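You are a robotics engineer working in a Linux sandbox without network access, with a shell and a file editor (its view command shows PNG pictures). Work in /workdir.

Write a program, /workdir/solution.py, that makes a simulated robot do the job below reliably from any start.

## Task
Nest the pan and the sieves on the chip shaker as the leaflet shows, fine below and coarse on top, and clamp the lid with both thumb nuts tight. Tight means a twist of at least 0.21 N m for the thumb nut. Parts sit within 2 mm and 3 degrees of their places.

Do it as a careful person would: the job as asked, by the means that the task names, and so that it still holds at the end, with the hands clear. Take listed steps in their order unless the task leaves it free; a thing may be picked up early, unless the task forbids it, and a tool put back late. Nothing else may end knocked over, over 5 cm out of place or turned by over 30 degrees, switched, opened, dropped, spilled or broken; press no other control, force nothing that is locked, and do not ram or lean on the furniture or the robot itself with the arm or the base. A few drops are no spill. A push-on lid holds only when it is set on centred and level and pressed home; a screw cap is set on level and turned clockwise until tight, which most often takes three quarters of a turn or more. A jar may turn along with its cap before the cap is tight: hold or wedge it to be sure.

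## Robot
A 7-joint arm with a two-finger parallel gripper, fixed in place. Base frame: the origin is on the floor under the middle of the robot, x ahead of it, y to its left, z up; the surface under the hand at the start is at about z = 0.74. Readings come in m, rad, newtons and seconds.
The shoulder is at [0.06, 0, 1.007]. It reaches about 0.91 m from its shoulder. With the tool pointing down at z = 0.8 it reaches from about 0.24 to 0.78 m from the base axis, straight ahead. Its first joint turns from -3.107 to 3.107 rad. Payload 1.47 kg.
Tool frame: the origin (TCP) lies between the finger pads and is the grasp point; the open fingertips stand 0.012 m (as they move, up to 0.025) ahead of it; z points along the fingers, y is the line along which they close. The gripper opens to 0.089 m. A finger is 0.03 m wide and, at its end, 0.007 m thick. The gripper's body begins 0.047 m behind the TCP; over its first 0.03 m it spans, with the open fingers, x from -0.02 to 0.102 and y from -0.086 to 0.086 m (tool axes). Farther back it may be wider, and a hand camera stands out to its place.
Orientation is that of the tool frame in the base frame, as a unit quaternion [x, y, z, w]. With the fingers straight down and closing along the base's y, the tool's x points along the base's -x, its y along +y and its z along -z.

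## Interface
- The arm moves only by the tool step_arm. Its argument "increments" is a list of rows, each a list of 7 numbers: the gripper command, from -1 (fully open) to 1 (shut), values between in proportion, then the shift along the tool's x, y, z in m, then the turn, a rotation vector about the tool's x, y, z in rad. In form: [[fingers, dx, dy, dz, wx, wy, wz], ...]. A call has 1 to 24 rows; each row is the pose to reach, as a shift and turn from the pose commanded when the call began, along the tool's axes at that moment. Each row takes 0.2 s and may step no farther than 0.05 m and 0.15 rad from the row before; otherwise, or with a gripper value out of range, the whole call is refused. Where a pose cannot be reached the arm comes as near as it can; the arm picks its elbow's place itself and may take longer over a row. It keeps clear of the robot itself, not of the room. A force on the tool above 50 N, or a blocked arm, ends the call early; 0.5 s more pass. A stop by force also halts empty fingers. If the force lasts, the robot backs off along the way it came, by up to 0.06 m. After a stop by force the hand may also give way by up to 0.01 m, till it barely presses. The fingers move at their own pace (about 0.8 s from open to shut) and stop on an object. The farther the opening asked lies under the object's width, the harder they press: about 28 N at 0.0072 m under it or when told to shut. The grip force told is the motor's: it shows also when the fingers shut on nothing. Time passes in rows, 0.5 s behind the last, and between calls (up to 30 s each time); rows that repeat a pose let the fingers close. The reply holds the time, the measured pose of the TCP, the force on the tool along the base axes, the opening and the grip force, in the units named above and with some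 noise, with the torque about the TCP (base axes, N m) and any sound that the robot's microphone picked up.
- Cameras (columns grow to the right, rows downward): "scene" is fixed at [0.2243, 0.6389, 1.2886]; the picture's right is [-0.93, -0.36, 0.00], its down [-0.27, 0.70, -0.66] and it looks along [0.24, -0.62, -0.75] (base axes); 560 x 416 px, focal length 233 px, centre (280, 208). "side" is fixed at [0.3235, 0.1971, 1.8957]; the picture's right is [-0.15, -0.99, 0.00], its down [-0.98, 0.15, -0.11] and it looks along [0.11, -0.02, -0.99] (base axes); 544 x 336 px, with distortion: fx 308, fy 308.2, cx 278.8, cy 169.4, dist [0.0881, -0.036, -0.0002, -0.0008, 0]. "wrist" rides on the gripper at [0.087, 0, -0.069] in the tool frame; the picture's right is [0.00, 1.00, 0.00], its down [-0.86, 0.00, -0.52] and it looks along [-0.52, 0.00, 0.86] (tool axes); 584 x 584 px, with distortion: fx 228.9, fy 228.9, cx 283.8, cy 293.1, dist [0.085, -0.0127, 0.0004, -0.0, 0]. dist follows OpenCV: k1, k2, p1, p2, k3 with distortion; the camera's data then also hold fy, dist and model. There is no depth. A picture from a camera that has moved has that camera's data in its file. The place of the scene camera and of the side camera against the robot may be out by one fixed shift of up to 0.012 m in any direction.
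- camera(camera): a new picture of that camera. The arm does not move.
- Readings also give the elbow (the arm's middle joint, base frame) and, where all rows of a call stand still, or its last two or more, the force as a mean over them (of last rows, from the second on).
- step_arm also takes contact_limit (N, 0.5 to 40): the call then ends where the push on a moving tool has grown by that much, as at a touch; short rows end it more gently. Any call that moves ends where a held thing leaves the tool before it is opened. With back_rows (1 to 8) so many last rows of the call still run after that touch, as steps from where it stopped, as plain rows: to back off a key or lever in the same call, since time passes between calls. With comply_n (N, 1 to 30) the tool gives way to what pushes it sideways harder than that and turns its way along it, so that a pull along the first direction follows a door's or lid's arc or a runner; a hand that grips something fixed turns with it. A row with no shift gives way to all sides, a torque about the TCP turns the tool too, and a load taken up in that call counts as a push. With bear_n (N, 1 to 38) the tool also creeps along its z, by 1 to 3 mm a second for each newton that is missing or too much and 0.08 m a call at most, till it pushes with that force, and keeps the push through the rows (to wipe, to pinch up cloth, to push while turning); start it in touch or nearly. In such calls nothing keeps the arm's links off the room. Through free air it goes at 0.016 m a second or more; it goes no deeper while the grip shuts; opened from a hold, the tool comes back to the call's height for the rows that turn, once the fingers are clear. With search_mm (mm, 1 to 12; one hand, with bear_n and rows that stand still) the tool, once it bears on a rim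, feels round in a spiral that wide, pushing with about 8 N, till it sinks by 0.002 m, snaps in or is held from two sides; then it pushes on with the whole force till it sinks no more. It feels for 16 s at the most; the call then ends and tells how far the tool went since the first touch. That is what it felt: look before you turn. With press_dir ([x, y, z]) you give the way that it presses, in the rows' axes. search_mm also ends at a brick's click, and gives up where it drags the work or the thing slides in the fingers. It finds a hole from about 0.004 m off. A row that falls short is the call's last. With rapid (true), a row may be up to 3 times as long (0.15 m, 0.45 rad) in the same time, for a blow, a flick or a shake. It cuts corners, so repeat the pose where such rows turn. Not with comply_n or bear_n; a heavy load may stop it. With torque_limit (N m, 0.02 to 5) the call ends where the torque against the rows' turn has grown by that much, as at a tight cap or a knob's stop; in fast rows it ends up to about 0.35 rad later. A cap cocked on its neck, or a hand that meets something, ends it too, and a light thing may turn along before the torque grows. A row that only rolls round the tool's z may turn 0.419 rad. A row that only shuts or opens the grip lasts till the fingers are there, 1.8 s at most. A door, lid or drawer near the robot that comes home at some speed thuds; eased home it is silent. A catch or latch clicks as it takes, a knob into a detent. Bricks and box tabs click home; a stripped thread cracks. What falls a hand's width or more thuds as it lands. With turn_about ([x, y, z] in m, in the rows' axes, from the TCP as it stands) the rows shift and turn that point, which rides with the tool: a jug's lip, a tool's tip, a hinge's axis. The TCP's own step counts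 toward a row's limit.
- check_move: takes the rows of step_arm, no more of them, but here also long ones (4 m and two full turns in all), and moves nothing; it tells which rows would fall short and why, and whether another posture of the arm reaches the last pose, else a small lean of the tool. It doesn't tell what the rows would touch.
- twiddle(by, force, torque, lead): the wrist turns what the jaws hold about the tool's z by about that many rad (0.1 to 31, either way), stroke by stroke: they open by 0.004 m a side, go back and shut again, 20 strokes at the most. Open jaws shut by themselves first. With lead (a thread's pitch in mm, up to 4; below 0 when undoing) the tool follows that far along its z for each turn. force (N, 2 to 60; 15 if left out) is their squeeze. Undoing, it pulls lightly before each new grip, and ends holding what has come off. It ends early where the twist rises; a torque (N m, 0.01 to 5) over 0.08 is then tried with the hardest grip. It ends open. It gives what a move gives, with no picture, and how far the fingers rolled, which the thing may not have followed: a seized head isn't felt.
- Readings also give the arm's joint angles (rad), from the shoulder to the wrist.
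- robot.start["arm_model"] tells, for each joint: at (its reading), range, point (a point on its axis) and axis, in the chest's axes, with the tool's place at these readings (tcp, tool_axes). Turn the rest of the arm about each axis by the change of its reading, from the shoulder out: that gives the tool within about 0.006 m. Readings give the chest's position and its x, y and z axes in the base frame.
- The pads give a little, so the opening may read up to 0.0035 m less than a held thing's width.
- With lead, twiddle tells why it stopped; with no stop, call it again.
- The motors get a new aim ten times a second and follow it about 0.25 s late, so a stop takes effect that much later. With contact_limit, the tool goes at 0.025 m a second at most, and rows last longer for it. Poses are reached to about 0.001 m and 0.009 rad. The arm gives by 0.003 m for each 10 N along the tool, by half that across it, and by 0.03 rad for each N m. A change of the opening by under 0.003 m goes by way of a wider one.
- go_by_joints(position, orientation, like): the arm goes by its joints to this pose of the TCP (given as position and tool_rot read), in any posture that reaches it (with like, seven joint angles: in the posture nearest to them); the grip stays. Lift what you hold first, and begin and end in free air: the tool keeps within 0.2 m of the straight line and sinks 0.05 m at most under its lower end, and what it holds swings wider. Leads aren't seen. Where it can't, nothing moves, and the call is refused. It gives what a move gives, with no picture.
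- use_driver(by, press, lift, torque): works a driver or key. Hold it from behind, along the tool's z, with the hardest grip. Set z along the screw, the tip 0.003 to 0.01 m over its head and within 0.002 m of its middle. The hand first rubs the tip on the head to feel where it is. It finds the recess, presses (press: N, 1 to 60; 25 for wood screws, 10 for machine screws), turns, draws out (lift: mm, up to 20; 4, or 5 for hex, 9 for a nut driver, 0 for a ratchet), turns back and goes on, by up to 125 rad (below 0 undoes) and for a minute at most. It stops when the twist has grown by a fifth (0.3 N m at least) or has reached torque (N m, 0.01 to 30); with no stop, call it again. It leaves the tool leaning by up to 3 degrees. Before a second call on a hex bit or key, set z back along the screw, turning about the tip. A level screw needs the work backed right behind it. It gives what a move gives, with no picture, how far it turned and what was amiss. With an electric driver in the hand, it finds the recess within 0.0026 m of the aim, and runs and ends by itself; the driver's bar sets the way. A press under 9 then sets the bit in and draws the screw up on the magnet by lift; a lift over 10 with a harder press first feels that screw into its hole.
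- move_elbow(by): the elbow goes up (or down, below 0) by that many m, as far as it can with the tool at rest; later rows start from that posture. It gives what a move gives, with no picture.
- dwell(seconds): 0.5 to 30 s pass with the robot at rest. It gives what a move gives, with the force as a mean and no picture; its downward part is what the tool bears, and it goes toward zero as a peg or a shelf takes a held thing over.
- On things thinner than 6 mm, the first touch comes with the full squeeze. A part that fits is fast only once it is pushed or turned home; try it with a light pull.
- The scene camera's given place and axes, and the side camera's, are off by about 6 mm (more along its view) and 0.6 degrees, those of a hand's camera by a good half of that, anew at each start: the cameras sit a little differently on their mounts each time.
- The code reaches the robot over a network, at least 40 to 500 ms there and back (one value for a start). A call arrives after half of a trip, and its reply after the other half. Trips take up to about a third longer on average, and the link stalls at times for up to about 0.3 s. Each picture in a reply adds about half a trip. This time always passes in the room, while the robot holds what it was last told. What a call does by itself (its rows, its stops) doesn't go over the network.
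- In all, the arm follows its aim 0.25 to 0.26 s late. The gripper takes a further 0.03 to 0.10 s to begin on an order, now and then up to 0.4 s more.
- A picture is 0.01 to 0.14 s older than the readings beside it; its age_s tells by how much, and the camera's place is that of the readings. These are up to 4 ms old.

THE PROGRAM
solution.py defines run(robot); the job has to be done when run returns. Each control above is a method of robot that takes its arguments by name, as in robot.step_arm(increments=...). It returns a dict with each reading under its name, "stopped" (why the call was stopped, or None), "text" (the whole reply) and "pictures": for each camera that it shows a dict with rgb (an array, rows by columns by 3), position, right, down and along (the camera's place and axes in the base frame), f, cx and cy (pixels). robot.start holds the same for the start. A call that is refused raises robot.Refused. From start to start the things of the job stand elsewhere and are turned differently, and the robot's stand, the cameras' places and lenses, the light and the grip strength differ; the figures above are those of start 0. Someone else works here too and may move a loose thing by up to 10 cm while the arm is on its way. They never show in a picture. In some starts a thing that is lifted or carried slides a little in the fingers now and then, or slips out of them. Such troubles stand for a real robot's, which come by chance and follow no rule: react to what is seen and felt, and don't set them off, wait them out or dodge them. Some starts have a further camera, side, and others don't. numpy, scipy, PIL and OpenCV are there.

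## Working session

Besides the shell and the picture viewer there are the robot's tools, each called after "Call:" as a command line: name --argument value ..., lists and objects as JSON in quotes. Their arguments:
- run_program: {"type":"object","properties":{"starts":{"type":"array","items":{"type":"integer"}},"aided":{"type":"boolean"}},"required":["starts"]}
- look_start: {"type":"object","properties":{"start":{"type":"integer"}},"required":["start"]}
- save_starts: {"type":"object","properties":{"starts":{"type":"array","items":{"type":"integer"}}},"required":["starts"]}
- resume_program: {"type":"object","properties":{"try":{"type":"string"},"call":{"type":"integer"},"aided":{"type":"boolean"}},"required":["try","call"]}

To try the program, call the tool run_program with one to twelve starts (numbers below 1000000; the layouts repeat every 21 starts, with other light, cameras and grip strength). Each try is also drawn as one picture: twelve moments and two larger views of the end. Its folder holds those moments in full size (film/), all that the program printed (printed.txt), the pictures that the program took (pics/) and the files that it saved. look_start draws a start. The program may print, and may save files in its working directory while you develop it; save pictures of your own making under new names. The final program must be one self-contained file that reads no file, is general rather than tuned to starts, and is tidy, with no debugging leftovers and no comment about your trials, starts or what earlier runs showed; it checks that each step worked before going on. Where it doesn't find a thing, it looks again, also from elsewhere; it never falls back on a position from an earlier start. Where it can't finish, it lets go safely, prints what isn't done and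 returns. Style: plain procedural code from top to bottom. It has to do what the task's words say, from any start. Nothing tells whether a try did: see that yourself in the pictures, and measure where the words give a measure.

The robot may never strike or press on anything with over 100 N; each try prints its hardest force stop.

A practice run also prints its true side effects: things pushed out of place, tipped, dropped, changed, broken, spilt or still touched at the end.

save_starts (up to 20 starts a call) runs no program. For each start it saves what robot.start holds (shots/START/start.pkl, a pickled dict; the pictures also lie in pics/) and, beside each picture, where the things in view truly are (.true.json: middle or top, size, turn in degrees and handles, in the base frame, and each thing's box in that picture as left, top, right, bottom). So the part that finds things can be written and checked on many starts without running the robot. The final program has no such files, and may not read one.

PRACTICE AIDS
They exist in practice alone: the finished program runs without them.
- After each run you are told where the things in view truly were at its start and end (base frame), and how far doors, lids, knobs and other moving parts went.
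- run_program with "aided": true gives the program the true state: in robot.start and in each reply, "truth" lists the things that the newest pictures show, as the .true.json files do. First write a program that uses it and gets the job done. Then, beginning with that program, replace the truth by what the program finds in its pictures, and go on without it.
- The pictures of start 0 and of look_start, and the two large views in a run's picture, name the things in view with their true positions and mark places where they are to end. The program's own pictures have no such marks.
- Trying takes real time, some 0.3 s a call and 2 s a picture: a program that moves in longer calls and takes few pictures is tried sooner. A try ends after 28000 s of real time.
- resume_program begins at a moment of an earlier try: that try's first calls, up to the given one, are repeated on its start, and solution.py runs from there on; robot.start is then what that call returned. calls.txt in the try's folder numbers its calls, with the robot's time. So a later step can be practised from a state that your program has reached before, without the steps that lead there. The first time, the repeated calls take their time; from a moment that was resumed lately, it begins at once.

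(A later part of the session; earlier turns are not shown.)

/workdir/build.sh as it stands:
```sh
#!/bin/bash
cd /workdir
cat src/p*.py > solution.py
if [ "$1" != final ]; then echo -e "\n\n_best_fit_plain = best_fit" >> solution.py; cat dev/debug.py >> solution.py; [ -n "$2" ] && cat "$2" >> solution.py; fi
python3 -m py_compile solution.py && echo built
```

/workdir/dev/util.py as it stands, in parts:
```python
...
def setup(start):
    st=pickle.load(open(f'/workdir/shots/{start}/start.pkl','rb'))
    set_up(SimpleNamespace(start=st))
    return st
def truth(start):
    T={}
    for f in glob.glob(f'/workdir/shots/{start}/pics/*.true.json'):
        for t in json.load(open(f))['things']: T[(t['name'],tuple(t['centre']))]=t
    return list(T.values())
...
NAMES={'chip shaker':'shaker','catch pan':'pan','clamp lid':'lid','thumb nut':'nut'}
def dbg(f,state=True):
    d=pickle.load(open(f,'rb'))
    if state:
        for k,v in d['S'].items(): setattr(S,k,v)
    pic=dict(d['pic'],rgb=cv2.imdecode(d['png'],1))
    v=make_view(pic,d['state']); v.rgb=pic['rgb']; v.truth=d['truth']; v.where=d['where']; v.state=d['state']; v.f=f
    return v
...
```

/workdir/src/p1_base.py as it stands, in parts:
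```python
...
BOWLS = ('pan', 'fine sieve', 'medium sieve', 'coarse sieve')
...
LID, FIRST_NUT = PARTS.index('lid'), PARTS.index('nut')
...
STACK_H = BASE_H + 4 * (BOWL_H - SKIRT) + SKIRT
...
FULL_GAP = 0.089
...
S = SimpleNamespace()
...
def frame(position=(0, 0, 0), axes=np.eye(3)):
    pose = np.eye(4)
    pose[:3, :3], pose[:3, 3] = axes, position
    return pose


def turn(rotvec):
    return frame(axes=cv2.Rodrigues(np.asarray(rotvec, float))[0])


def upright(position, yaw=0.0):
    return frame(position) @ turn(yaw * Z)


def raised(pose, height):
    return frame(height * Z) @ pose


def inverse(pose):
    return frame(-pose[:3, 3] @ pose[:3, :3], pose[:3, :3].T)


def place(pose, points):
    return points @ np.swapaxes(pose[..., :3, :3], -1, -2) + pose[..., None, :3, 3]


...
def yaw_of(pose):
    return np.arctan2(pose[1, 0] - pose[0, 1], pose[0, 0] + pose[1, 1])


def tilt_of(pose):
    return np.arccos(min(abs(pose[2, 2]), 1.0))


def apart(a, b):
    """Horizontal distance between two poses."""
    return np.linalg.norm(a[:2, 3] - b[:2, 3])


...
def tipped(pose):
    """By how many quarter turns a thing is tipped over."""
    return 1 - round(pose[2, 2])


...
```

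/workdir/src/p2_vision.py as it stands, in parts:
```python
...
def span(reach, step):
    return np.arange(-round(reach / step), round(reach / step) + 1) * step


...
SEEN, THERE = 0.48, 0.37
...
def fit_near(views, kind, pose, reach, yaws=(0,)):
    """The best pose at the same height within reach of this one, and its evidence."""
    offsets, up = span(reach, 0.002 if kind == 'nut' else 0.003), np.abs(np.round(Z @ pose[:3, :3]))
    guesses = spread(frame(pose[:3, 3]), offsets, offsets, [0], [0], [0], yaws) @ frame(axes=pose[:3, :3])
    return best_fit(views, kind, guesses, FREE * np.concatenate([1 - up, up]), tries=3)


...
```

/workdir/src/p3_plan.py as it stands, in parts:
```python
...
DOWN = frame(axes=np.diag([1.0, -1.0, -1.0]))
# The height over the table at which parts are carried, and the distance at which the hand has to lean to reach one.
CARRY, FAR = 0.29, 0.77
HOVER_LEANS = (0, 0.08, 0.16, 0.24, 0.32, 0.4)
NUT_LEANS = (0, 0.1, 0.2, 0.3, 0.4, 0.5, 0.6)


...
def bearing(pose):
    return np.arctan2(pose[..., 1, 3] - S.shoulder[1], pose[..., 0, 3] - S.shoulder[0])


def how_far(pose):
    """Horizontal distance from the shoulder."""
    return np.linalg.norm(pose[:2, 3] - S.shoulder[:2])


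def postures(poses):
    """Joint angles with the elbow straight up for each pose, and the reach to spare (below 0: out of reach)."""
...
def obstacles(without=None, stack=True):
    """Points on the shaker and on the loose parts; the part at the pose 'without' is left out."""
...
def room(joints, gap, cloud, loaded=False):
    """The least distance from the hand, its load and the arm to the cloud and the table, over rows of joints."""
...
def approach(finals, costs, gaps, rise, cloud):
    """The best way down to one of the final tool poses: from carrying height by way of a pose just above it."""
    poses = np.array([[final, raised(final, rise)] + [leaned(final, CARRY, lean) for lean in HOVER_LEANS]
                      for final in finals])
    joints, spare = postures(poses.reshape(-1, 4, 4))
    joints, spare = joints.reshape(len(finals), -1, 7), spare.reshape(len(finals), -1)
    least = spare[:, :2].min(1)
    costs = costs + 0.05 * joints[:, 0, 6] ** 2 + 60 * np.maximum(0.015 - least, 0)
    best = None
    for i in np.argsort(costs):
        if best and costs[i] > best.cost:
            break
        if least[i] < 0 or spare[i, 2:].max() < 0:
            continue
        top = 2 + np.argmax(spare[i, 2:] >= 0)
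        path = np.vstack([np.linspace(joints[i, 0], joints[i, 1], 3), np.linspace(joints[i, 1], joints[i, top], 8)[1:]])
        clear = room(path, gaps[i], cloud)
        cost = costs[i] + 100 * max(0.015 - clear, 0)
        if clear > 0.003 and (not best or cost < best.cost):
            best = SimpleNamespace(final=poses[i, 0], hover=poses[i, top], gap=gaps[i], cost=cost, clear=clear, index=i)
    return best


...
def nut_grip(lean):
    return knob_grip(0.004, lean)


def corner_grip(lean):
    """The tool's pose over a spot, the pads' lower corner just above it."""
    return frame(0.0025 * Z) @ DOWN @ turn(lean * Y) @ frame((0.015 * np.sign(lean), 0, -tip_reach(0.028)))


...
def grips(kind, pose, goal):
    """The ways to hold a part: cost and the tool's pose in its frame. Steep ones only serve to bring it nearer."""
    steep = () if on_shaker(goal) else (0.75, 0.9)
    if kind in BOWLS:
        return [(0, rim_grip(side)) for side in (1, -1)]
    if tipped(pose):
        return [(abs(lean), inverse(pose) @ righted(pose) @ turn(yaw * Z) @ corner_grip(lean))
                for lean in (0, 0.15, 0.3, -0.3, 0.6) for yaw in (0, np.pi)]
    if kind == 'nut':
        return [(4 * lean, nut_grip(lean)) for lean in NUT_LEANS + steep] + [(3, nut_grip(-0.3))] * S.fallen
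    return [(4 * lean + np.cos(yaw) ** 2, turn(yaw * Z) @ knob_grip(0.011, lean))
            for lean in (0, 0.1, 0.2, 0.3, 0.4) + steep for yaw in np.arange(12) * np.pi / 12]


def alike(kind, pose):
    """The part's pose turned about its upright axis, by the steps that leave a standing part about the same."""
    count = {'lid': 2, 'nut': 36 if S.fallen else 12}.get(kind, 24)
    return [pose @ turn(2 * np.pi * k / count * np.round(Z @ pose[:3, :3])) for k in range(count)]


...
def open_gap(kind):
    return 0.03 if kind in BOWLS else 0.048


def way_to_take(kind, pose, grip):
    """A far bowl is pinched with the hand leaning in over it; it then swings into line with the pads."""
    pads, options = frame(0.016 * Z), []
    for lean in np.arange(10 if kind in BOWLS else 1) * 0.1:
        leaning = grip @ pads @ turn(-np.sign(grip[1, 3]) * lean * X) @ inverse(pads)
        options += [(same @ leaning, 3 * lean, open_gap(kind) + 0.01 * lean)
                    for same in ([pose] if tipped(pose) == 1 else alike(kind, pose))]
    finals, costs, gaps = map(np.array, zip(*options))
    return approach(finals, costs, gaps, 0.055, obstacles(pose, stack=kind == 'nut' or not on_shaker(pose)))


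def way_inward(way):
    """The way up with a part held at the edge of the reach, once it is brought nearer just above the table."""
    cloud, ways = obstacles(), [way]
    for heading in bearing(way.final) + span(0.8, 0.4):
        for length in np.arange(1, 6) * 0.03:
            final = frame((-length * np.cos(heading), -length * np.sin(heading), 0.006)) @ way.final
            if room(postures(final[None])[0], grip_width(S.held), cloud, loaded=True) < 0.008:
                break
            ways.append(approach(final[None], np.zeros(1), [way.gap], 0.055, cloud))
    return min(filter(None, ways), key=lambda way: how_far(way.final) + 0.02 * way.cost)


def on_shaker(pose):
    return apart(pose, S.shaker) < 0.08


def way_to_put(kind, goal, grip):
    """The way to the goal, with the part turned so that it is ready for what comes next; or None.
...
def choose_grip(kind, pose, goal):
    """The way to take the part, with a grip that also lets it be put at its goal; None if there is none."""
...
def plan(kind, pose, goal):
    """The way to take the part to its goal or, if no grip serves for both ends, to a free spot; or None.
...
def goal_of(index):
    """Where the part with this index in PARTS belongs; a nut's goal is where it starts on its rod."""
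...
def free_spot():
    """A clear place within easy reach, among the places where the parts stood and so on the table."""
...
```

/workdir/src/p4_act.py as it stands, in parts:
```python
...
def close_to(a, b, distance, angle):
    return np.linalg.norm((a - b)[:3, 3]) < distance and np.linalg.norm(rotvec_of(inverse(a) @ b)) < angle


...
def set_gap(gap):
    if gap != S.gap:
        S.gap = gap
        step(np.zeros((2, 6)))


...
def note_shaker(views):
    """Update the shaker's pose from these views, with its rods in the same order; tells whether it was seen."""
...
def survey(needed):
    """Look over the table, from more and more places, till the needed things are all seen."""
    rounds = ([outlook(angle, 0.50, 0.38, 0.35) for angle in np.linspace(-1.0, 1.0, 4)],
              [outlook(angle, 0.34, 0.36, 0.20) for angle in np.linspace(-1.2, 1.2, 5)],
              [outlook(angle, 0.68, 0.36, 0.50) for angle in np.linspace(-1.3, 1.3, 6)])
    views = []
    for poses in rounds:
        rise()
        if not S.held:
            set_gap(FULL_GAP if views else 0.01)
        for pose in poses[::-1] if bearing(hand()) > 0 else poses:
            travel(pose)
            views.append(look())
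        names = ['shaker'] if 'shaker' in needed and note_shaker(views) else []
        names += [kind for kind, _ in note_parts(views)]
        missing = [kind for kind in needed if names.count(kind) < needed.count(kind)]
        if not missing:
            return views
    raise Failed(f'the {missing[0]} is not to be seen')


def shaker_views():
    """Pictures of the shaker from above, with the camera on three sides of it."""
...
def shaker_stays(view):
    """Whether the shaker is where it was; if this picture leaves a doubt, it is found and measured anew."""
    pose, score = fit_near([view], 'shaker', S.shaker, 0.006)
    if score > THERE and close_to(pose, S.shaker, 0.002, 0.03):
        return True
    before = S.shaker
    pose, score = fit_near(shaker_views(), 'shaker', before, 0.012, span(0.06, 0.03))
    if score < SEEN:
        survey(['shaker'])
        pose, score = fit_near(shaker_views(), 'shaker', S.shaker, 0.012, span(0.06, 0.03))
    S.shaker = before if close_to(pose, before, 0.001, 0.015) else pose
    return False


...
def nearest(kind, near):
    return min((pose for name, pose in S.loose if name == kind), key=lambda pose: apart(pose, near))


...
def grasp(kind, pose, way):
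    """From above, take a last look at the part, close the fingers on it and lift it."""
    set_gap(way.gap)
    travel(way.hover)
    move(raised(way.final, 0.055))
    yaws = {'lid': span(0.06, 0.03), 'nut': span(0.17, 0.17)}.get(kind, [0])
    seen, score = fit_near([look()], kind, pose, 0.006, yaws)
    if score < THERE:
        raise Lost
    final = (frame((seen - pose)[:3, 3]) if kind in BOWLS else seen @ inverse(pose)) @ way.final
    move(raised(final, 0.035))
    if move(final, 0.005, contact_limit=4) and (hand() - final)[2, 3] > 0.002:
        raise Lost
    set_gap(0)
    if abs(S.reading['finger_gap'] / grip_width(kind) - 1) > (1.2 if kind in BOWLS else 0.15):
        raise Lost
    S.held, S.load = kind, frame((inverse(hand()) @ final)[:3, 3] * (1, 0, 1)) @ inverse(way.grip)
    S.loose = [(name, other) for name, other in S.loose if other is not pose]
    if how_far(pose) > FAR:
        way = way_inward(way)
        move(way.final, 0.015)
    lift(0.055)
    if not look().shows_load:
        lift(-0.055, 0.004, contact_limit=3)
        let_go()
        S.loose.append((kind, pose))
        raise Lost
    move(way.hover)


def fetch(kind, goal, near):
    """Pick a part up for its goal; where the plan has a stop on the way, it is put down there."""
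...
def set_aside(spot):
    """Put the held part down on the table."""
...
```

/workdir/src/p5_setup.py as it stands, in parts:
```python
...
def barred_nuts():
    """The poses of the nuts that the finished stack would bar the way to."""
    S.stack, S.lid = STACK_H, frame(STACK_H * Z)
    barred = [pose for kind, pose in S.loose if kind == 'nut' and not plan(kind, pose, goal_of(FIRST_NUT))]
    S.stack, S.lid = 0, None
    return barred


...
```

View /tmp/a.png

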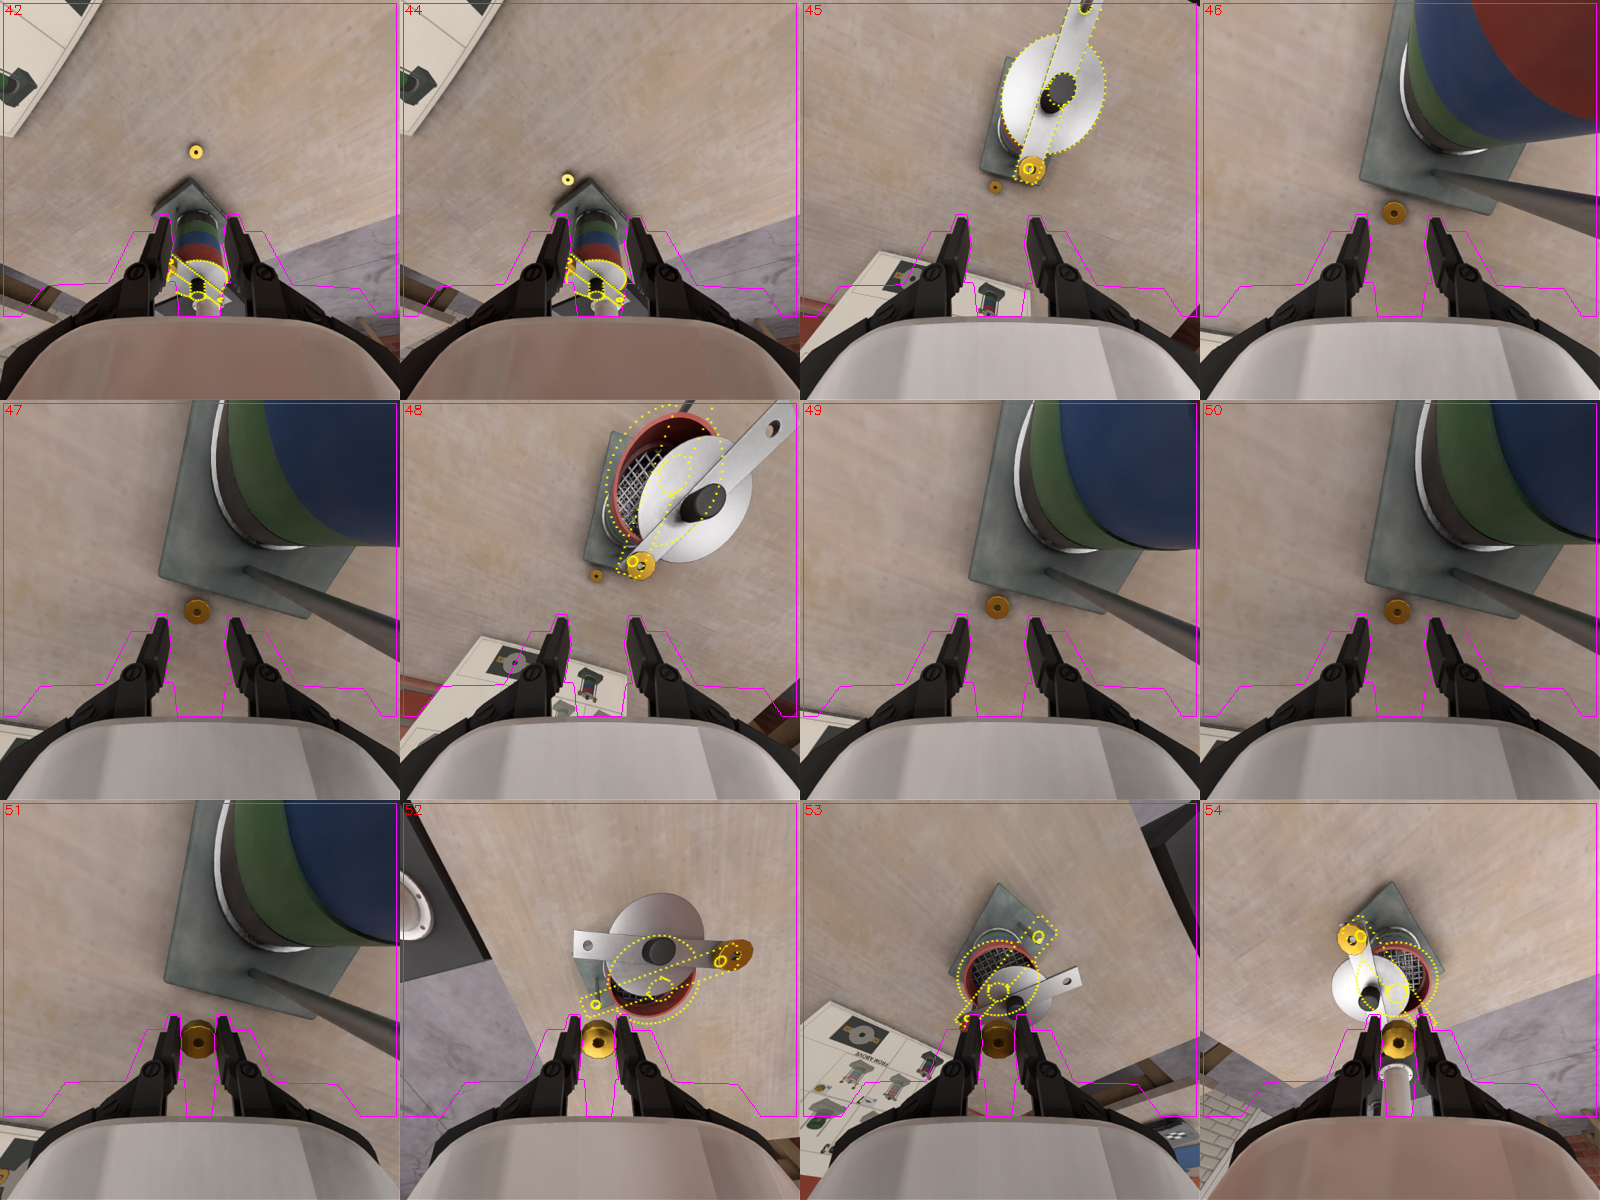

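```bash
cd /workdir; cat > t42.py <<'E'
exec(open('dev/util.py').read())
v=dbg('runs/032_start81/v047.pkl')
pose=S.loose[0][1]
cloud=obstacles(pose)
way=plan('nut',pose,goal_of(6))
print('planned',way.clear, way.cost)
for ang in (0,-5,-10,-18.6,11.4):
    f=frame(pose[:3,3])@turn(np.radians(ang)*Z)@frame(-pose[:3,3])@way.final
    print(ang,[round(1000*room(postures(raised(f,h)[None])[0],0.048,cloud)) for h in np.arange(0,0.27,0.02)])
w2=choose_grip('nut',pose,free_spot())
print('via free spot',w2.clear,w2.cost,np.degrees(tilt_of(w2.final)),np.degrees(yaw_of(w2.final@DOWN)))
for cost,grip in grips('nut',pose,free_spot()):
    t=way_to_take('nut',pose,grip); p=way_to_put('nut',goal_of(6),grip)
    print(cost, t and (round(t.clear,4),round(t.cost,2),round(np.degrees(yaw_of(t.final@DOWN)))), p and (round(p.clear,4),round(p.cost,2)))
E
python3 t42.py; cat t11.py; cat t36.py
```

```text
planned 0.004136969984508703 2.409474991415827
0 [4, 4, 4, 4, 4, 11, 11, 20, 24, 22, 19, 21, 36, 55]
-5 [0, 0, 0, 0, 0, 6, 6, 20, 28, 25, 22, 23, 37, 55]
-10 [0, 0, 0, 0, 0, 1, 1, 19, 31, 28, 24, 26, 39, 56]
-18.6 [0, 0, 0, 0, 0, 0, 0, 19, 35, 32, 28, 30, 42, 58]
11.4 [1, 3, 6, 14, 10, 7, 15, 12, 16, 14, 15, 18, 34, 53]
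via free spot 0.004136969984508703 2.1937529148099415 11.459155902616498 -157.03083189213334
0 None (np.float64(0.0153), np.float64(0.18))
0.4 None (np.float64(0.0169), np.float64(0.2))
0.8 (np.float64(0.0041), np.float64(1.39), -157) (np.float64(0.0187), np.float64(0.22))
1.2 (np.float64(0.0053), np.float64(1.29), -157) (np.float64(0.0206), np.float64(0.23))
1.6 (np.float64(0.0036), np.float64(1.46), -157) (np.float64(0.021), np.float64(0.25))
2.0 (np.float64(0.0032), np.float64(1.51), -157) (np.float64(0.0209), np.float64(0.26))
2.4 (np.float64(0.0036), np.float64(1.44), -147) (np.float64(0.0208), np.float64(0.27))
3.0 None (np.float64(0.0206), np.float64(0.28))
3.6 (np.float64(0.0033), np.float64(2.21), -137) (np.float64(0.0203), np.float64(0.13))
3 (np.float64(0.0118), np.float64(0.33), 3) (np.float64(0.0149), np.float64(0.13))
exec(open('dev/util.py').read())
for s in map(int,sys.argv[1:]):
    st=setup(s); T=truth(s)
    P=lambda t:upright((*t['centre'][:2],0.74),np.radians(t['yaw']))
    S.loose=[(NAMES.get(t['name'],t['name']),P(t)) for t in T if t['name']!='chip shaker']
    S.shaker=[P(t) for t in T if t['name']=='chip shaker'][0]
    S.on_table=[p[:2,3] for k,p in S.loose]
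    out=f'{s:2d} |'
    t0=time.time()
    for i,kind in enumerate(list(S.left)):
        goal=goal_of(i)
        pose=nearest(kind,goal)
        w=plan(kind,pose,goal)
        S.loose=[x for x in S.loose if x[1] is not pose]
        if not w: out+=f' {kind} FAIL'
        elif w.goal is not goal: out+=f' {kind} ASIDE'
        else:
            p=way_to_put(kind,goal,w.grip)
            bad=sum(way_to_put(kind,goal,w.grip@frame(d)) is None for d in 0.005*np.array([X,-X,Z,-Z]))
            out+=f' {kind[:4]} L{tilt_of(w.final):.1f} c{w.clear*1000:.0f},{p.clear*1000:.0f}'+'!'*bad
            if kind=='nut':
                g,hi,lo=turning_grip(goal); h2,l2=turning_range(goal,w.grip); out+=f' R{h2-l2:.1f} S{tilt_of(g):.1f},{hi-lo:.1f}'
        if i<4: S.stack=BASE_H+i*0.034+BOWL_H
        if i==4: S.lid=frame(STACK_H*Z)
    print(out,f'{time.time()-t0:.1f}s')
# planner with each part shifted by up to 10 cm; also the draw-in
exec(open('dev/util.py').read())
rng=np.random.default_rng(0)
for s in map(int,sys.argv[1:]):
    st=setup(s); T=truth(s)
    P=lambda t:upright((*t['centre'][:2],0.74),np.radians(t['yaw']))
    S.loose=[(NAMES.get(t['name'],t['name']),P(t)) for t in T if t['name']!='chip shaker']
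    S.shaker=[P(t) for t in T if t['name']=='chip shaker'][0]
    S.on_table=[p[:2,3] for k,p in S.loose]
    out=f'{s:2d} |'
    t0=time.time()
    for i,kind in enumerate(list(S.left)):
        goal=goal_of(i)
        pose=nearest(kind,goal)
        rest=[x for x in S.loose if x[1] is not pose]
        for d in (0,0.05,0.09):
            b=bearing(pose); p=frame((d*np.cos(b),d*np.sin(b),0))@pose
            if how_far(p)<0.77: continue
            S.loose=rest+[(kind,p)]
            w=plan(kind,p,goal)
            out+=f' {kind[:4]}{how_far(p):.2f}'
            if not w: out+=':FAIL'; continue
            S.loose=rest; S.held=kind; S.load=inverse(w.grip)
            v=way_inward(w); S.held=None
            out+=f":L{tilt_of(w.final):.1f}{'' if w.goal is goal else 'A'}-{100*(how_far(w.final)-how_far(v.final)):.0f}"
        S.loose=rest
        if i<4: S.stack=BASE_H+i*0.034+BOWL_H
        if i==4: S.lid=frame(STACK_H*Z)
    print(out,f'{time.time()-t0:.1f}s',flush=True)
```

```bash
cd /workdir; cp -r src src_bak_032; cat > t43.py <<'E'
# nut just beside the closed shaker: clearance of the plan
exec(open('dev/util.py').read())
for fallen in (False,True):
  res=[]; t0=time.time()
  for s in map(int,sys.argv[1:]):
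    st=setup(s); T=truth(s)
    P=lambda t:upright((*t['centre'][:2],0.74),np.radians(t['yaw']))
    S.loose=[(NAMES.get(t['name'],t['name']),P(t)) for t in T if t['name']!='chip shaker']
    S.shaker=[P(t) for t in T if t['name']=='chip shaker'][0]
    S.on_table=[p[:2,3] for k,p in S.loose]
    S.stack,S.lid,S.fallen=STACK_H,frame(STACK_H*Z),fallen
    out=f'{s:2d} d{how_far(S.shaker):.2f}|'
    for x,y in [(0.133,0),(0.133,0.05),(0.06,0.103),(0,0.103),(-0.06,0.103),(-0.133,0.04),(-0.133,-0.01),(-0.05,-0.103),(0.02,-0.103),(0.133,-0.06)]:
        p=S.shaker@upright((x,y,0),0.1); S.loose=[('nut',p)]
        w=plan('nut',p,goal_of(6))
        res.append(w.clear*1000 if w else -1)
        out+=f" {w.clear*1000:2.0f}{'' if on_shaker(w.goal) else 'A'}/{tilt_of(w.final)*np.sign(-w.grip[2,0]):+.1f}" if w else ' FAIL'
    print(out,flush=True)
  res=np.array(res); print('fallen',fallen,'fail',(res<0).sum(),'<6',((res>0)&(res<6)).sum(),'<9',((res>0)&(res<9)).sum(),'of',len(res),round(time.time()-t0),'s')
E
python3 t43.py 0 3 6 9 12 18
```

```text
 0 d0.62| 11A/-0.8  4/-0.2  5/-0.3 11A/-0.8  3/-0.2 FAIL FAIL FAIL FAIL 12/-0.1
 3 d0.68| 11A/-0.8 10/-0.4  8/-0.4 11A/-0.8  5/-0.5 FAIL FAIL FAIL FAIL 10/-0.3
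 6 d0.60| FAIL FAIL FAIL FAIL FAIL  7/-0.3 11A/-0.8  4/-0.5 11A/-0.8  7/+0.0
 9 d0.51| FAIL  6/-0.3  9/-0.4 12A/-0.8  4/-0.2 FAIL FAIL  5/-0.5  4/-0.6  6/-0.2
12 d0.54| 11A/-0.8  7/-0.3  4/-0.6  6A/-0.8  4/-0.2 FAIL FAIL  5/-0.5  3/-0.6  6/-0.1
18 d0.47|  4A/-0.9  4A/-0.9  5/-0.3 11A/-0.8  4/-0.5  4/-0.3 FAIL  4/-0.6  4/-0.6  7/+0.0
fallen False fail 19 <6 22 <9 29 of 60 77 s
 0 d0.62| 11A/+0.3  7/-0.2  5/-0.3 12A/-0.8  3/-0.2 FAIL FAIL FAIL FAIL 12/-0.1
 3 d0.68| 11A/+0.3 11/-0.3  8/-0.4 12A/-0.8  6/-0.3 FAIL FAIL FAIL FAIL 13/-0.3
 6 d0.60|  4/+0.3 FAIL FAIL FAIL  3/+0.0  7/-0.2 11/+0.3  4/-0.3 10/+0.3  8/+0.0
 9 d0.51|  6/+0.3  4/-0.2  5/-0.2 12/+0.3  3/+0.0  7/-0.1  4/+0.3  5/-0.3 11/+0.3  6/-0.2
12 d0.54|  8/+0.3  4/-0.1  6/-0.5 12/+0.3  3/+0.0  5/-0.1  4/+0.3  5/-0.3  4/-0.6  6/-0.1
18 d0.47| 12/+0.3  4/+0.0  5/-0.3  9/+0.3  4/-0.3  4/-0.3  7/+0.3 12/+0.3 12/+0.3  8/+0.0
fallen True fail 11 <6 24 <9 33 of 60 123 s
```

```bash
cd /workdir; ls shots | tr '\n' ' '; python3 t11.py $(seq 0 20) | sed 's/pan //; s/fine//; s/medi//; s/coar//'
```

```text
0 1 10 11 12 13 14 15 16 17 18 19 2 20 21 22 23 24 25 26 27 28 29 3 30 31 32 33 34 35 36 37 38 39 4 5 6 61 66 7 8 9  0 | L0.0 c26,14  L0.0 c37,14  L0.0 c37,20  L0.1 c34,32 lid L0.0 c30,29 nut L0.0 c21,21 R3.8 S0.0,3.8 nut L0.1 c23,18 R3.4 S0.0,3.8 6.4s
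 1 | L0.0 c37,14  L0.0 c37,14  L0.1 c34,37  L0.0 c37,52 lid L0.0 c30,29 nut L0.1 c13,18 R3.8 S0.0,3.8 nut L0.0 c23,17 R3.8 S0.0,3.8 6.4s
 2 | L0.1 c15,12  L0.0 c37,14  L0.3 c26,20  L0.0 c37,40 lid L0.0 c30,29 nut L0.0 c23,15 R3.8 S0.0,3.8 nut L0.0 c16,16 R3.8 S0.0,3.8 7.0s
 3 | L0.0 c37,11  L0.0 c37,14  L0.4 c22,15  L0.0 c37,16 lid L0.1 c30,26 nut L0.0 c23,21 R3.8 S0.0,3.8 nut L0.3 c22,15 R1.6 S0.4,2.0 6.8s
 4 | L0.1 c34,14  L0.0 c37,14  L0.0 c37,15  L0.0 c37,40 lid L0.0 c30,29 nut L0.0 c23,15 R3.8 S0.0,3.8 nut L0.0 c23,16 R3.8 S0.0,3.8 6.3s
 5 | L0.2 c30,14  L0.0 c37,14  L0.5 c18,15  L0.0 c37,40 lid L0.0 c30,29 nut L0.0 c16,15 R3.8 S0.0,3.8 nut L0.0 c23,16 R3.8 S0.0,3.8 6.0s
 6 | L0.0 c37,14  L0.0 c33,13  L0.3 c26,20  L0.0 c37,17 lid L0.0 c30,29 nut FAIL nut L0.0 c23,21 R3.8 S0.0,3.8 8.6s
 7 | L0.0 c37,14  L0.1 c20,13  L0.0 c37,20  L0.0 c37,17 lid L0.0 c30,29 nut L0.0 c8,21 R3.8 S0.0,3.8 nut L0.0 c23,21 R3.8 S0.0,3.8 10.1s
 8 | L0.0 c37,14  L0.0 c37,13  L0.6 c11,15  L0.0 c37,16 lid L0.0 c30,29 nut L0.0 c23,20 R3.8 S0.0,3.8 nut L0.0 c23,20 R3.8 S0.0,3.8 6.4s
 9 | L0.0 c37,14  L0.0 c37,14  L0.0 c37,33  L0.0 c29,42 lid L0.0 c30,29 nut L0.0 c23,17 R3.8 S0.0,3.8 nut L0.0 c23,18 R3.8 S0.0,3.8 4.3s
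10 | L0.0 c22,14  L0.0 c37,14  L0.2 c30,33  L0.0 c37,52 lid L0.0 c30,29 nut L0.2 c23,21 R2.0 S0.2,2.0 nut L0.0 c23,15 R3.8 S0.0,3.8 5.1s
11 | L0.2 c30,14  L0.0 c37,14  L0.0 c37,33  L0.0 c37,42 lid L0.0 c30,29 nut L0.1 c23,21 R2.6 S0.1,2.6 nut L0.0 c23,16 R3.8 S0.0,3.8 4.8s
12 | L0.4 c22,14  L0.0 c37,14  L0.0 c21,15  L0.0 c37,40 lid L0.0 c30,29 nut L0.1 c12,17 R3.8 S0.0,3.8 nut L0.1 c23,16 R3.8 S0.0,3.8 6.2s
13 | L0.0 c37,14  L0.0 c37,14  L0.0 c31,33  L0.1 c34,42 lid L0.0 c30,29 nut L0.0 c23,18 R3.8 S0.0,3.8 nut L0.0 c23,17 R3.8 S0.0,3.8 5.0s
14 | L0.0 c37,14  L0.1 c34,13  L0.0 c37,20  L0.0 c37,16 lid L0.0 c30,29 nut L0.0 c23,21 R3.8 S0.0,3.8 nut L0.0 c23,21 R3.8 S0.0,3.8 6.2s
15 | L0.0 c37,14  L0.0 c37,14  L0.0 c37,33  L0.0 c37,42 lid L0.0 c30,29 nut L0.2 c15,21 R2.6 S0.1,2.2 nut L0.0 c23,16 R3.8 S0.0,3.8 5.5s
16 | L0.0 c37,14  L0.0 c33,14  L0.0 c37,20  L0.0 c37,32 lid L0.0 c30,29 nut L0.2 c23,16 R2.6 S0.1,2.2 nut L0.0 c23,21 R3.8 S0.0,3.8 5.4s
17 | L0.0 c37,14  L0.2 c30,13  L0.0 c37,20  L0.0 c37,16 lid L0.0 c30,29 nut L0.0 c23,21 R3.8 S0.0,3.8 nut L0.0 c23,20 R3.8 S0.0,3.8 6.2s
18 | L0.1 c34,14  L0.0 c37,14  L0.0 c37,15  L0.0 c37,40 lid L0.0 c30,29 nut L0.0 c14,16 R3.8 S0.0,3.8 nut L0.0 c23,15 R3.8 S0.0,3.8 5.4s
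19 | L0.2 c30,14  L0.0 c37,14  L0.0 c31,33  L0.0 c37,42 lid L0.0 c30,29 nut L0.0 c23,17 R3.8 S0.0,3.8 nut L0.0 c23,18 R3.8 S0.0,3.8 4.7s
20 | L0.0 c37,14  L0.0 c37,14  L0.0 c37,32  L0.0 c37,42 lid L0.0 c30,29 nut L0.0 c14,19 R3.8 S0.0,3.8 nut L0.0 c17,20 R3.8 S0.0,3.8 4.5s
```

```bash
cd /workdir; python3 - <<'E'
import re
def sub(f,a,b):
    s=open(f).read(); assert s.count(a)==1,(f,a,s.count(a)); open(f,'w').write(s.replace(a,b))
p3,p4,p5='src/p3_plan.py','src/p4_act.py','src/p5_setup.py'
sub(p3,"""        cost = costs[i] + 100 * max(0.015 - clear, 0)
        if clear > 0.003 and (not best or cost < best.cost):
            best = SimpleNamespace(final=poses[i, 0], hover=poses[i, top], gap=gaps[i], cost=cost, clear=clear, index=i)
""","""        cost = costs[i] + 100 * max(0.015 - clear, 0) + 500 * max(ROOMY - clear, 0)
        if clear > 0.003 and (not best or cost < best.cost):
            best = SimpleNamespace(final=poses[i, 0], hover=poses[i, top], gap=gaps[i], cost=cost,
                                   clear=clear, cloud=cloud)
""")
sub(p3,"""CARRY, FAR = 0.29, 0.77
""","""CARRY, FAR = 0.29, 0.77
# A way that passes closer than this to anything is taken only if there is no other.
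ROOMY = 0.008
""")
sub(p3,"""for lean in NUT_LEANS + steep] + [(3, nut_grip(-0.3))] * S.fallen""","""for lean in NUT_LEANS + steep] + [(3, nut_grip(-0.3))]""")
sub(p3,"""{'lid': 2, 'nut': 36 if S.fallen else 12}""","""{'lid': 2, 'nut': 36}""")
sub(p3,'''    """A far bowl is pinched with the hand leaning in over it; it then swings into line with the pads."""
''','''    """The way down to the part, or None. A nut is best taken on its flats.

    A far bowl is pinched with the hand leaning in over it; it then swings into line with the pads.
    """
''')
sub(p3,"""        options += [(same @ leaning, 3 * lean, open_gap(kind) + 0.01 * lean)
                    for same in ([pose] if tipped(pose) == 1 else alike(kind, pose))]
""","""        options += [(same @ leaning, 3 * lean + 0.3 * (kind == 'nut' and k % 3 > 0), open_gap(kind) + 0.01 * lean)
                    for k, same in enumerate([pose] if tipped(pose) == 1 else alike(kind, pose))]
""")
sub(p3,'''def way_inward(way):''','''def corrected(way, kind, pose, seen):
    """The way's final pose for the part as it is seen; the hand turns with the part only if it has room to."""
    if kind not in BOWLS:
        turned = approach((seen @ inverse(pose) @ way.final)[None], np.zeros(1), [way.gap], 0.055, way.cloud)
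        if turned and turned.clear > min(way.clear - 0.001, ROOMY):
            return turned.final
    return frame((seen - pose)[:3, 3]) @ way.final


def way_inward(way):''')
sub(p3,"cloud, loaded=True) < 0.008:","cloud, loaded=True) < ROOMY:")
sub(p4,"""    final = (frame((seen - pose)[:3, 3]) if kind in BOWLS else seen @ inverse(pose)) @ way.final
""","""    final = corrected(way, kind, pose, seen)
""")
sub(p4,"""        if not S.held:
            set_gap(FULL_GAP if views else 0.01)
""","""        set_gap(FULL_GAP if views else 0.01)
""")
sub(p4,'''"""Look over the table, from more and more places, till the needed things are all seen."""''','''"""With the hand empty, look over the table from more and more places till the needed things are all seen."""''')
sub(p4,"""    before = S.shaker
    pose, score = fit_near(shaker_views(), 'shaker', before, 0.012, span(0.06, 0.03))
    if score < SEEN:
        survey(['shaker'])
        pose, score = fit_near(shaker_views(), 'shaker', S.shaker, 0.012, span(0.06, 0.03))
    S.shaker = before if close_to(pose, before, 0.001, 0.015) else pose
    return False
""","""    before, views = S.shaker, shaker_views()
    pose, score = fit_near(views, 'shaker', before, 0.012, span(0.06, 0.03))
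    if score < SEEN:
        if not note_shaker(views):
            set_aside(free_spot())
            survey(['shaker'])
        pose, score = fit_near(shaker_views(), 'shaker', S.shaker, 0.012, span(0.06, 0.03))
    S.shaker = before if close_to(pose, before, 0.001, 0.015) else pose
    if not S.held:
        raise Lost
    return False
""")
sub(p5,'''    """The poses of the nuts that the finished stack would bar the way to."""
    S.stack, S.lid = STACK_H, frame(STACK_H * Z)
    barred = [pose for kind, pose in S.loose if kind == 'nut' and not plan(kind, pose, goal_of(FIRST_NUT))]
    S.stack, S.lid = 0, None
    return barred
''','''    """The poses of the nuts that the finished stack would leave no roomy way to."""
    S.stack, S.lid = STACK_H, frame(STACK_H * Z)
    ways = [(pose, plan(kind, pose, goal_of(FIRST_NUT))) for kind, pose in S.loose if kind == 'nut']
    S.stack, S.lid = 0, None
    return [pose for pose, way in ways if not way or way.clear < ROOMY]
''')
E
grep -n "\.index" src/*.py; sed -i 's/for fallen in (False,True)/for fallen in (False,)/' t43.py; (python3 t43.py 0 3 6 9 12 18 > /tmp/o43.txt &  python3 t11.py $(seq 0 20) | sed -E 's/.*lid /lid /' ; wait); cat /tmp/o43.txt
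```

```text
src/p1_base.py:20:LID, FIRST_NUT = PARTS.index('lid'), PARTS.index('nut')
src/p2_vision.py:226:    return np.mean((hues == BOWLS.index(kind)) & (dark | (kind != 'pan')))
lid L0.0 c30,29 nut L0.0 c21,21 R3.8 S0.0,3.8 nut L0.1 c23,18 R3.4 S0.0,3.8 6.7s
lid L0.0 c30,29 nut L0.1 c13,18 R3.8 S0.0,3.8 nut L0.0 c23,17 R3.8 S0.0,3.8 6.6s
lid L0.0 c30,29 nut L0.0 c23,15 R3.8 S0.0,3.8 nut L0.0 c16,16 R3.8 S0.0,3.8 6.5s
lid L0.1 c30,26 nut L0.0 c23,21 R3.8 S0.0,3.8 nut L0.3 c22,15 R1.6 S0.4,2.0 5.8s
lid L0.0 c30,29 nut L0.0 c23,15 R3.8 S0.0,3.8 nut L0.0 c23,16 R3.8 S0.0,3.8 5.2s
lid L0.0 c30,29 nut L0.0 c16,15 R3.8 S0.0,3.8 nut L0.0 c23,16 R3.8 S0.0,3.8 5.5s
lid L0.0 c30,29 nut FAIL nut L0.0 c23,21 R3.8 S0.0,3.8 8.1s
lid L0.0 c30,29 nut L0.0 c8,21 R3.8 S0.0,3.8 nut L0.0 c23,21 R3.8 S0.0,3.8 6.8s
lid L0.0 c30,29 nut L0.0 c23,20 R3.8 S0.0,3.8 nut L0.0 c23,20 R3.8 S0.0,3.8 6.5s
lid L0.0 c30,29 nut L0.0 c23,17 R3.8 S0.0,3.8 nut L0.0 c23,18 R3.8 S0.0,3.8 4.5s
lid L0.0 c30,29 nut L0.2 c23,21 R2.0 S0.2,2.0 nut L0.0 c23,15 R3.8 S0.0,3.8 4.9s
lid L0.0 c30,29 nut L0.1 c23,21 R2.6 S0.1,2.6 nut L0.0 c23,16 R3.8 S0.0,3.8 5.2s
lid L0.0 c30,29 nut L0.1 c12,17 R3.8 S0.0,3.8 nut L0.1 c23,16 R3.8 S0.0,3.8 5.1s
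lid L0.0 c30,29 nut L0.0 c23,18 R3.8 S0.0,3.8 nut L0.0 c23,17 R3.8 S0.0,3.8 4.9s
lid L0.0 c30,29 nut L0.0 c23,21 R3.8 S0.0,3.8 nut L0.0 c23,21 R3.8 S0.0,3.8 5.6s
lid L0.0 c30,29 nut L0.2 c15,21 R2.6 S0.1,2.2 nut L0.0 c23,16 R3.8 S0.0,3.8 4.7s
lid L0.0 c30,29 nut L0.2 c23,16 R2.6 S0.1,2.2 nut L0.0 c23,21 R3.8 S0.0,3.8 5.4s
lid L0.0 c30,29 nut L0.0 c23,21 R3.8 S0.0,3.8 nut L0.0 c23,20 R3.8 S0.0,3.8 5.8s
lid L0.0 c30,29 nut L0.0 c14,16 R3.8 S0.0,3.8 nut L0.0 c23,15 R3.8 S0.0,3.8 5.0s
lid L0.0 c30,29 nut L0.0 c23,17 R3.8 S0.0,3.8 nut L0.0 c23,18 R3.8 S0.0,3.8 4.7s
lid L0.0 c30,29 nut L0.0 c14,19 R3.8 S0.0,3.8 nut L0.0 c17,20 R3.8 S0.0,3.8 4.3s
 0 d0.62| 11A/-0.8 10/-0.3  7/-0.4 11A/-0.8  8/-0.5 FAIL FAIL FAIL FAIL 12/-0.1
 3 d0.68| 11A/-0.8 10/-0.4  8/-0.4 11A/-0.8  8/-0.5 FAIL FAIL FAIL FAIL 10/-0.3
 6 d0.60|  4/+0.3 FAIL FAIL FAIL  3/+0.0  9/-0.4 10/+0.3  8/+0.3  9/+0.3 11/-0.1
 9 d0.51|  6/+0.3  9/-0.4  9/-0.4 11/+0.3  7/-0.3  7/-0.1  7/+0.3  9/-0.6 10/+0.3  7/-0.3
12 d0.54|  8/+0.3  9/-0.3 10/-0.6 11/+0.3  7/-0.3  8/-0.2  7/+0.3  9/-0.6  9/+0.3  8/-0.2
18 d0.47| 11/+0.3 13/+0.3  8/-0.4  9/+0.3  8/-0.5  4/-0.3  7/+0.3 11/+0.3 11/+0.3 12/-0.1
fallen False fail 11 <6 4 <9 27 of 60 140 s
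```

```bash
cd /workdir; cat > t44.py <<'E'
exec(open('dev/util.py').read())
for s in map(int,sys.argv[1:]):
    st=setup(s); T=truth(s)
    P=lambda t:upright((*t['centre'][:2],0.74),np.radians(t['yaw']))
    S.loose=[(NAMES.get(t['name'],t['name']),P(t)) for t in T if t['name']!='chip shaker']
    S.shaker=[P(t) for t in T if t['name']=='chip shaker'][0]
    S.on_table=[p[:2,3] for k,p in S.loose]
    print(s,'nuts',[np.round(place(inverse(S.shaker),p[None,:3,3])[0,:2],2).tolist() for k,p in S.loose if k=='nut'])
    S.stack,S.lid=STACK_H,frame(STACK_H*Z)
    for x,y in [(0.133,0),(0.133,0.05),(0.06,0.103),(0,0.103),(-0.06,0.103),(-0.133,0.04),(-0.133,-0.01),(-0.05,-0.103),(0.02,-0.103),(0.133,-0.06)]:
        p=S.shaker@upright((x,y,0),0.1); S.loose=[('nut',p)]
        if plan('nut',p,goal_of(6)): continue
        out=f'  {x},{y} far {how_far(p):.2f} dbear {np.degrees(bearing(p)-bearing(S.shaker)):.0f}:'
        for lean in (-0.15,-0.45,-0.6,-0.8,1.05,1.2):
            w=way_to_take('nut',p,nut_grip(lean) if abs(lean)<1 else corner_grip(lean))
            out+=f' {lean}:{w.clear*1000:.0f}' if w else ' -'
        print(out,flush=True)
E
python3 t44.py 0 3 6
```

```text
0 nuts [[0.09, 0.17], [0.01, 0.41]]
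  -0.133,0.04 far 0.68 dbear -11: -0.15:9 - - - 1.05:4 -
  -0.133,-0.01 far 0.72 dbear -8: - - - - - -
  -0.05,-0.103 far 0.74 dbear 2: - - - - - -
  0.02,-0.103 far 0.70 dbear 6: - - - - - -
3 nuts [[0.12, 0.25], [0.19, 0.19]]
  -0.133,0.04 far 0.74 dbear -10: - - - - - -
  -0.133,-0.01 far 0.78 dbear -8: - - - - - -
  -0.05,-0.103 far 0.80 dbear 1: - - - - - -
  0.02,-0.103 far 0.76 dbear 6: - - - - - -
6 nuts [[-0.08, -0.19], [0.13, 0.12]]
  0.133,0.05 far 0.71 dbear -7: - - - - - -
  0.06,0.103 far 0.72 dbear -0: - - - - - -
  0,0.103 far 0.69 dbear 4: - - - - - -
```

```bash
cd /workdir; python3 - <<'E'
f='src/p3_plan.py'; s=open(f).read()
a="""        return [(4 * lean, nut_grip(lean)) for lean in NUT_LEANS + steep] + [(3, nut_grip(-0.3))]
"""
b="""        return [(4 * lean if lean >= 0 else 3, nut_grip(lean)) for lean in NUT_LEANS + steep + (-0.15, -0.3)]
"""
assert a in s; open(f,'w').write(s.replace(a,b))
E
cat > dev/ex17.py <<'E'

# put each nut down right beside the closed shaker first
_fit_part17 = fit_part
_done17 = set()
def fit_part(index):
    if index >= 5 and index not in _done17:
        spots = [(0.133,0),(0.133,0.05),(0.06,0.103),(0,0.103),(-0.06,0.103),(-0.133,0.04),(-0.133,-0.01),(-0.05,-0.103),(0.02,-0.103),(0.133,-0.06)]
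        rng = np.random.default_rng(int(S.shaker[0, 3] * 1e5) + index)
        near = nearest('nut', goal_of(index))
        for k in rng.permutation(10):
            spot = S.shaker @ upright((*spots[k], 0))
            if min(apart(spot, p) for _, p in S.loose) > 0.08 and choose_grip('nut', near, spot):
                fetch('nut', spot, near)
                set_aside(spot)
                print('nut put at', spots[k])
                break
        _done17.add(index)
    return _fit_part17(index)
_grasp17 = grasp
def grasp(kind, pose, way):
    if kind == 'nut': print('grasp clear', round(way.clear * 1000), 'lean', round(-way.grip[2, 0], 2))
    return _grasp17(kind, pose, way)
def clamp(): pass
E
./build.sh dbg dev/ex17.py
```

```text
built
```

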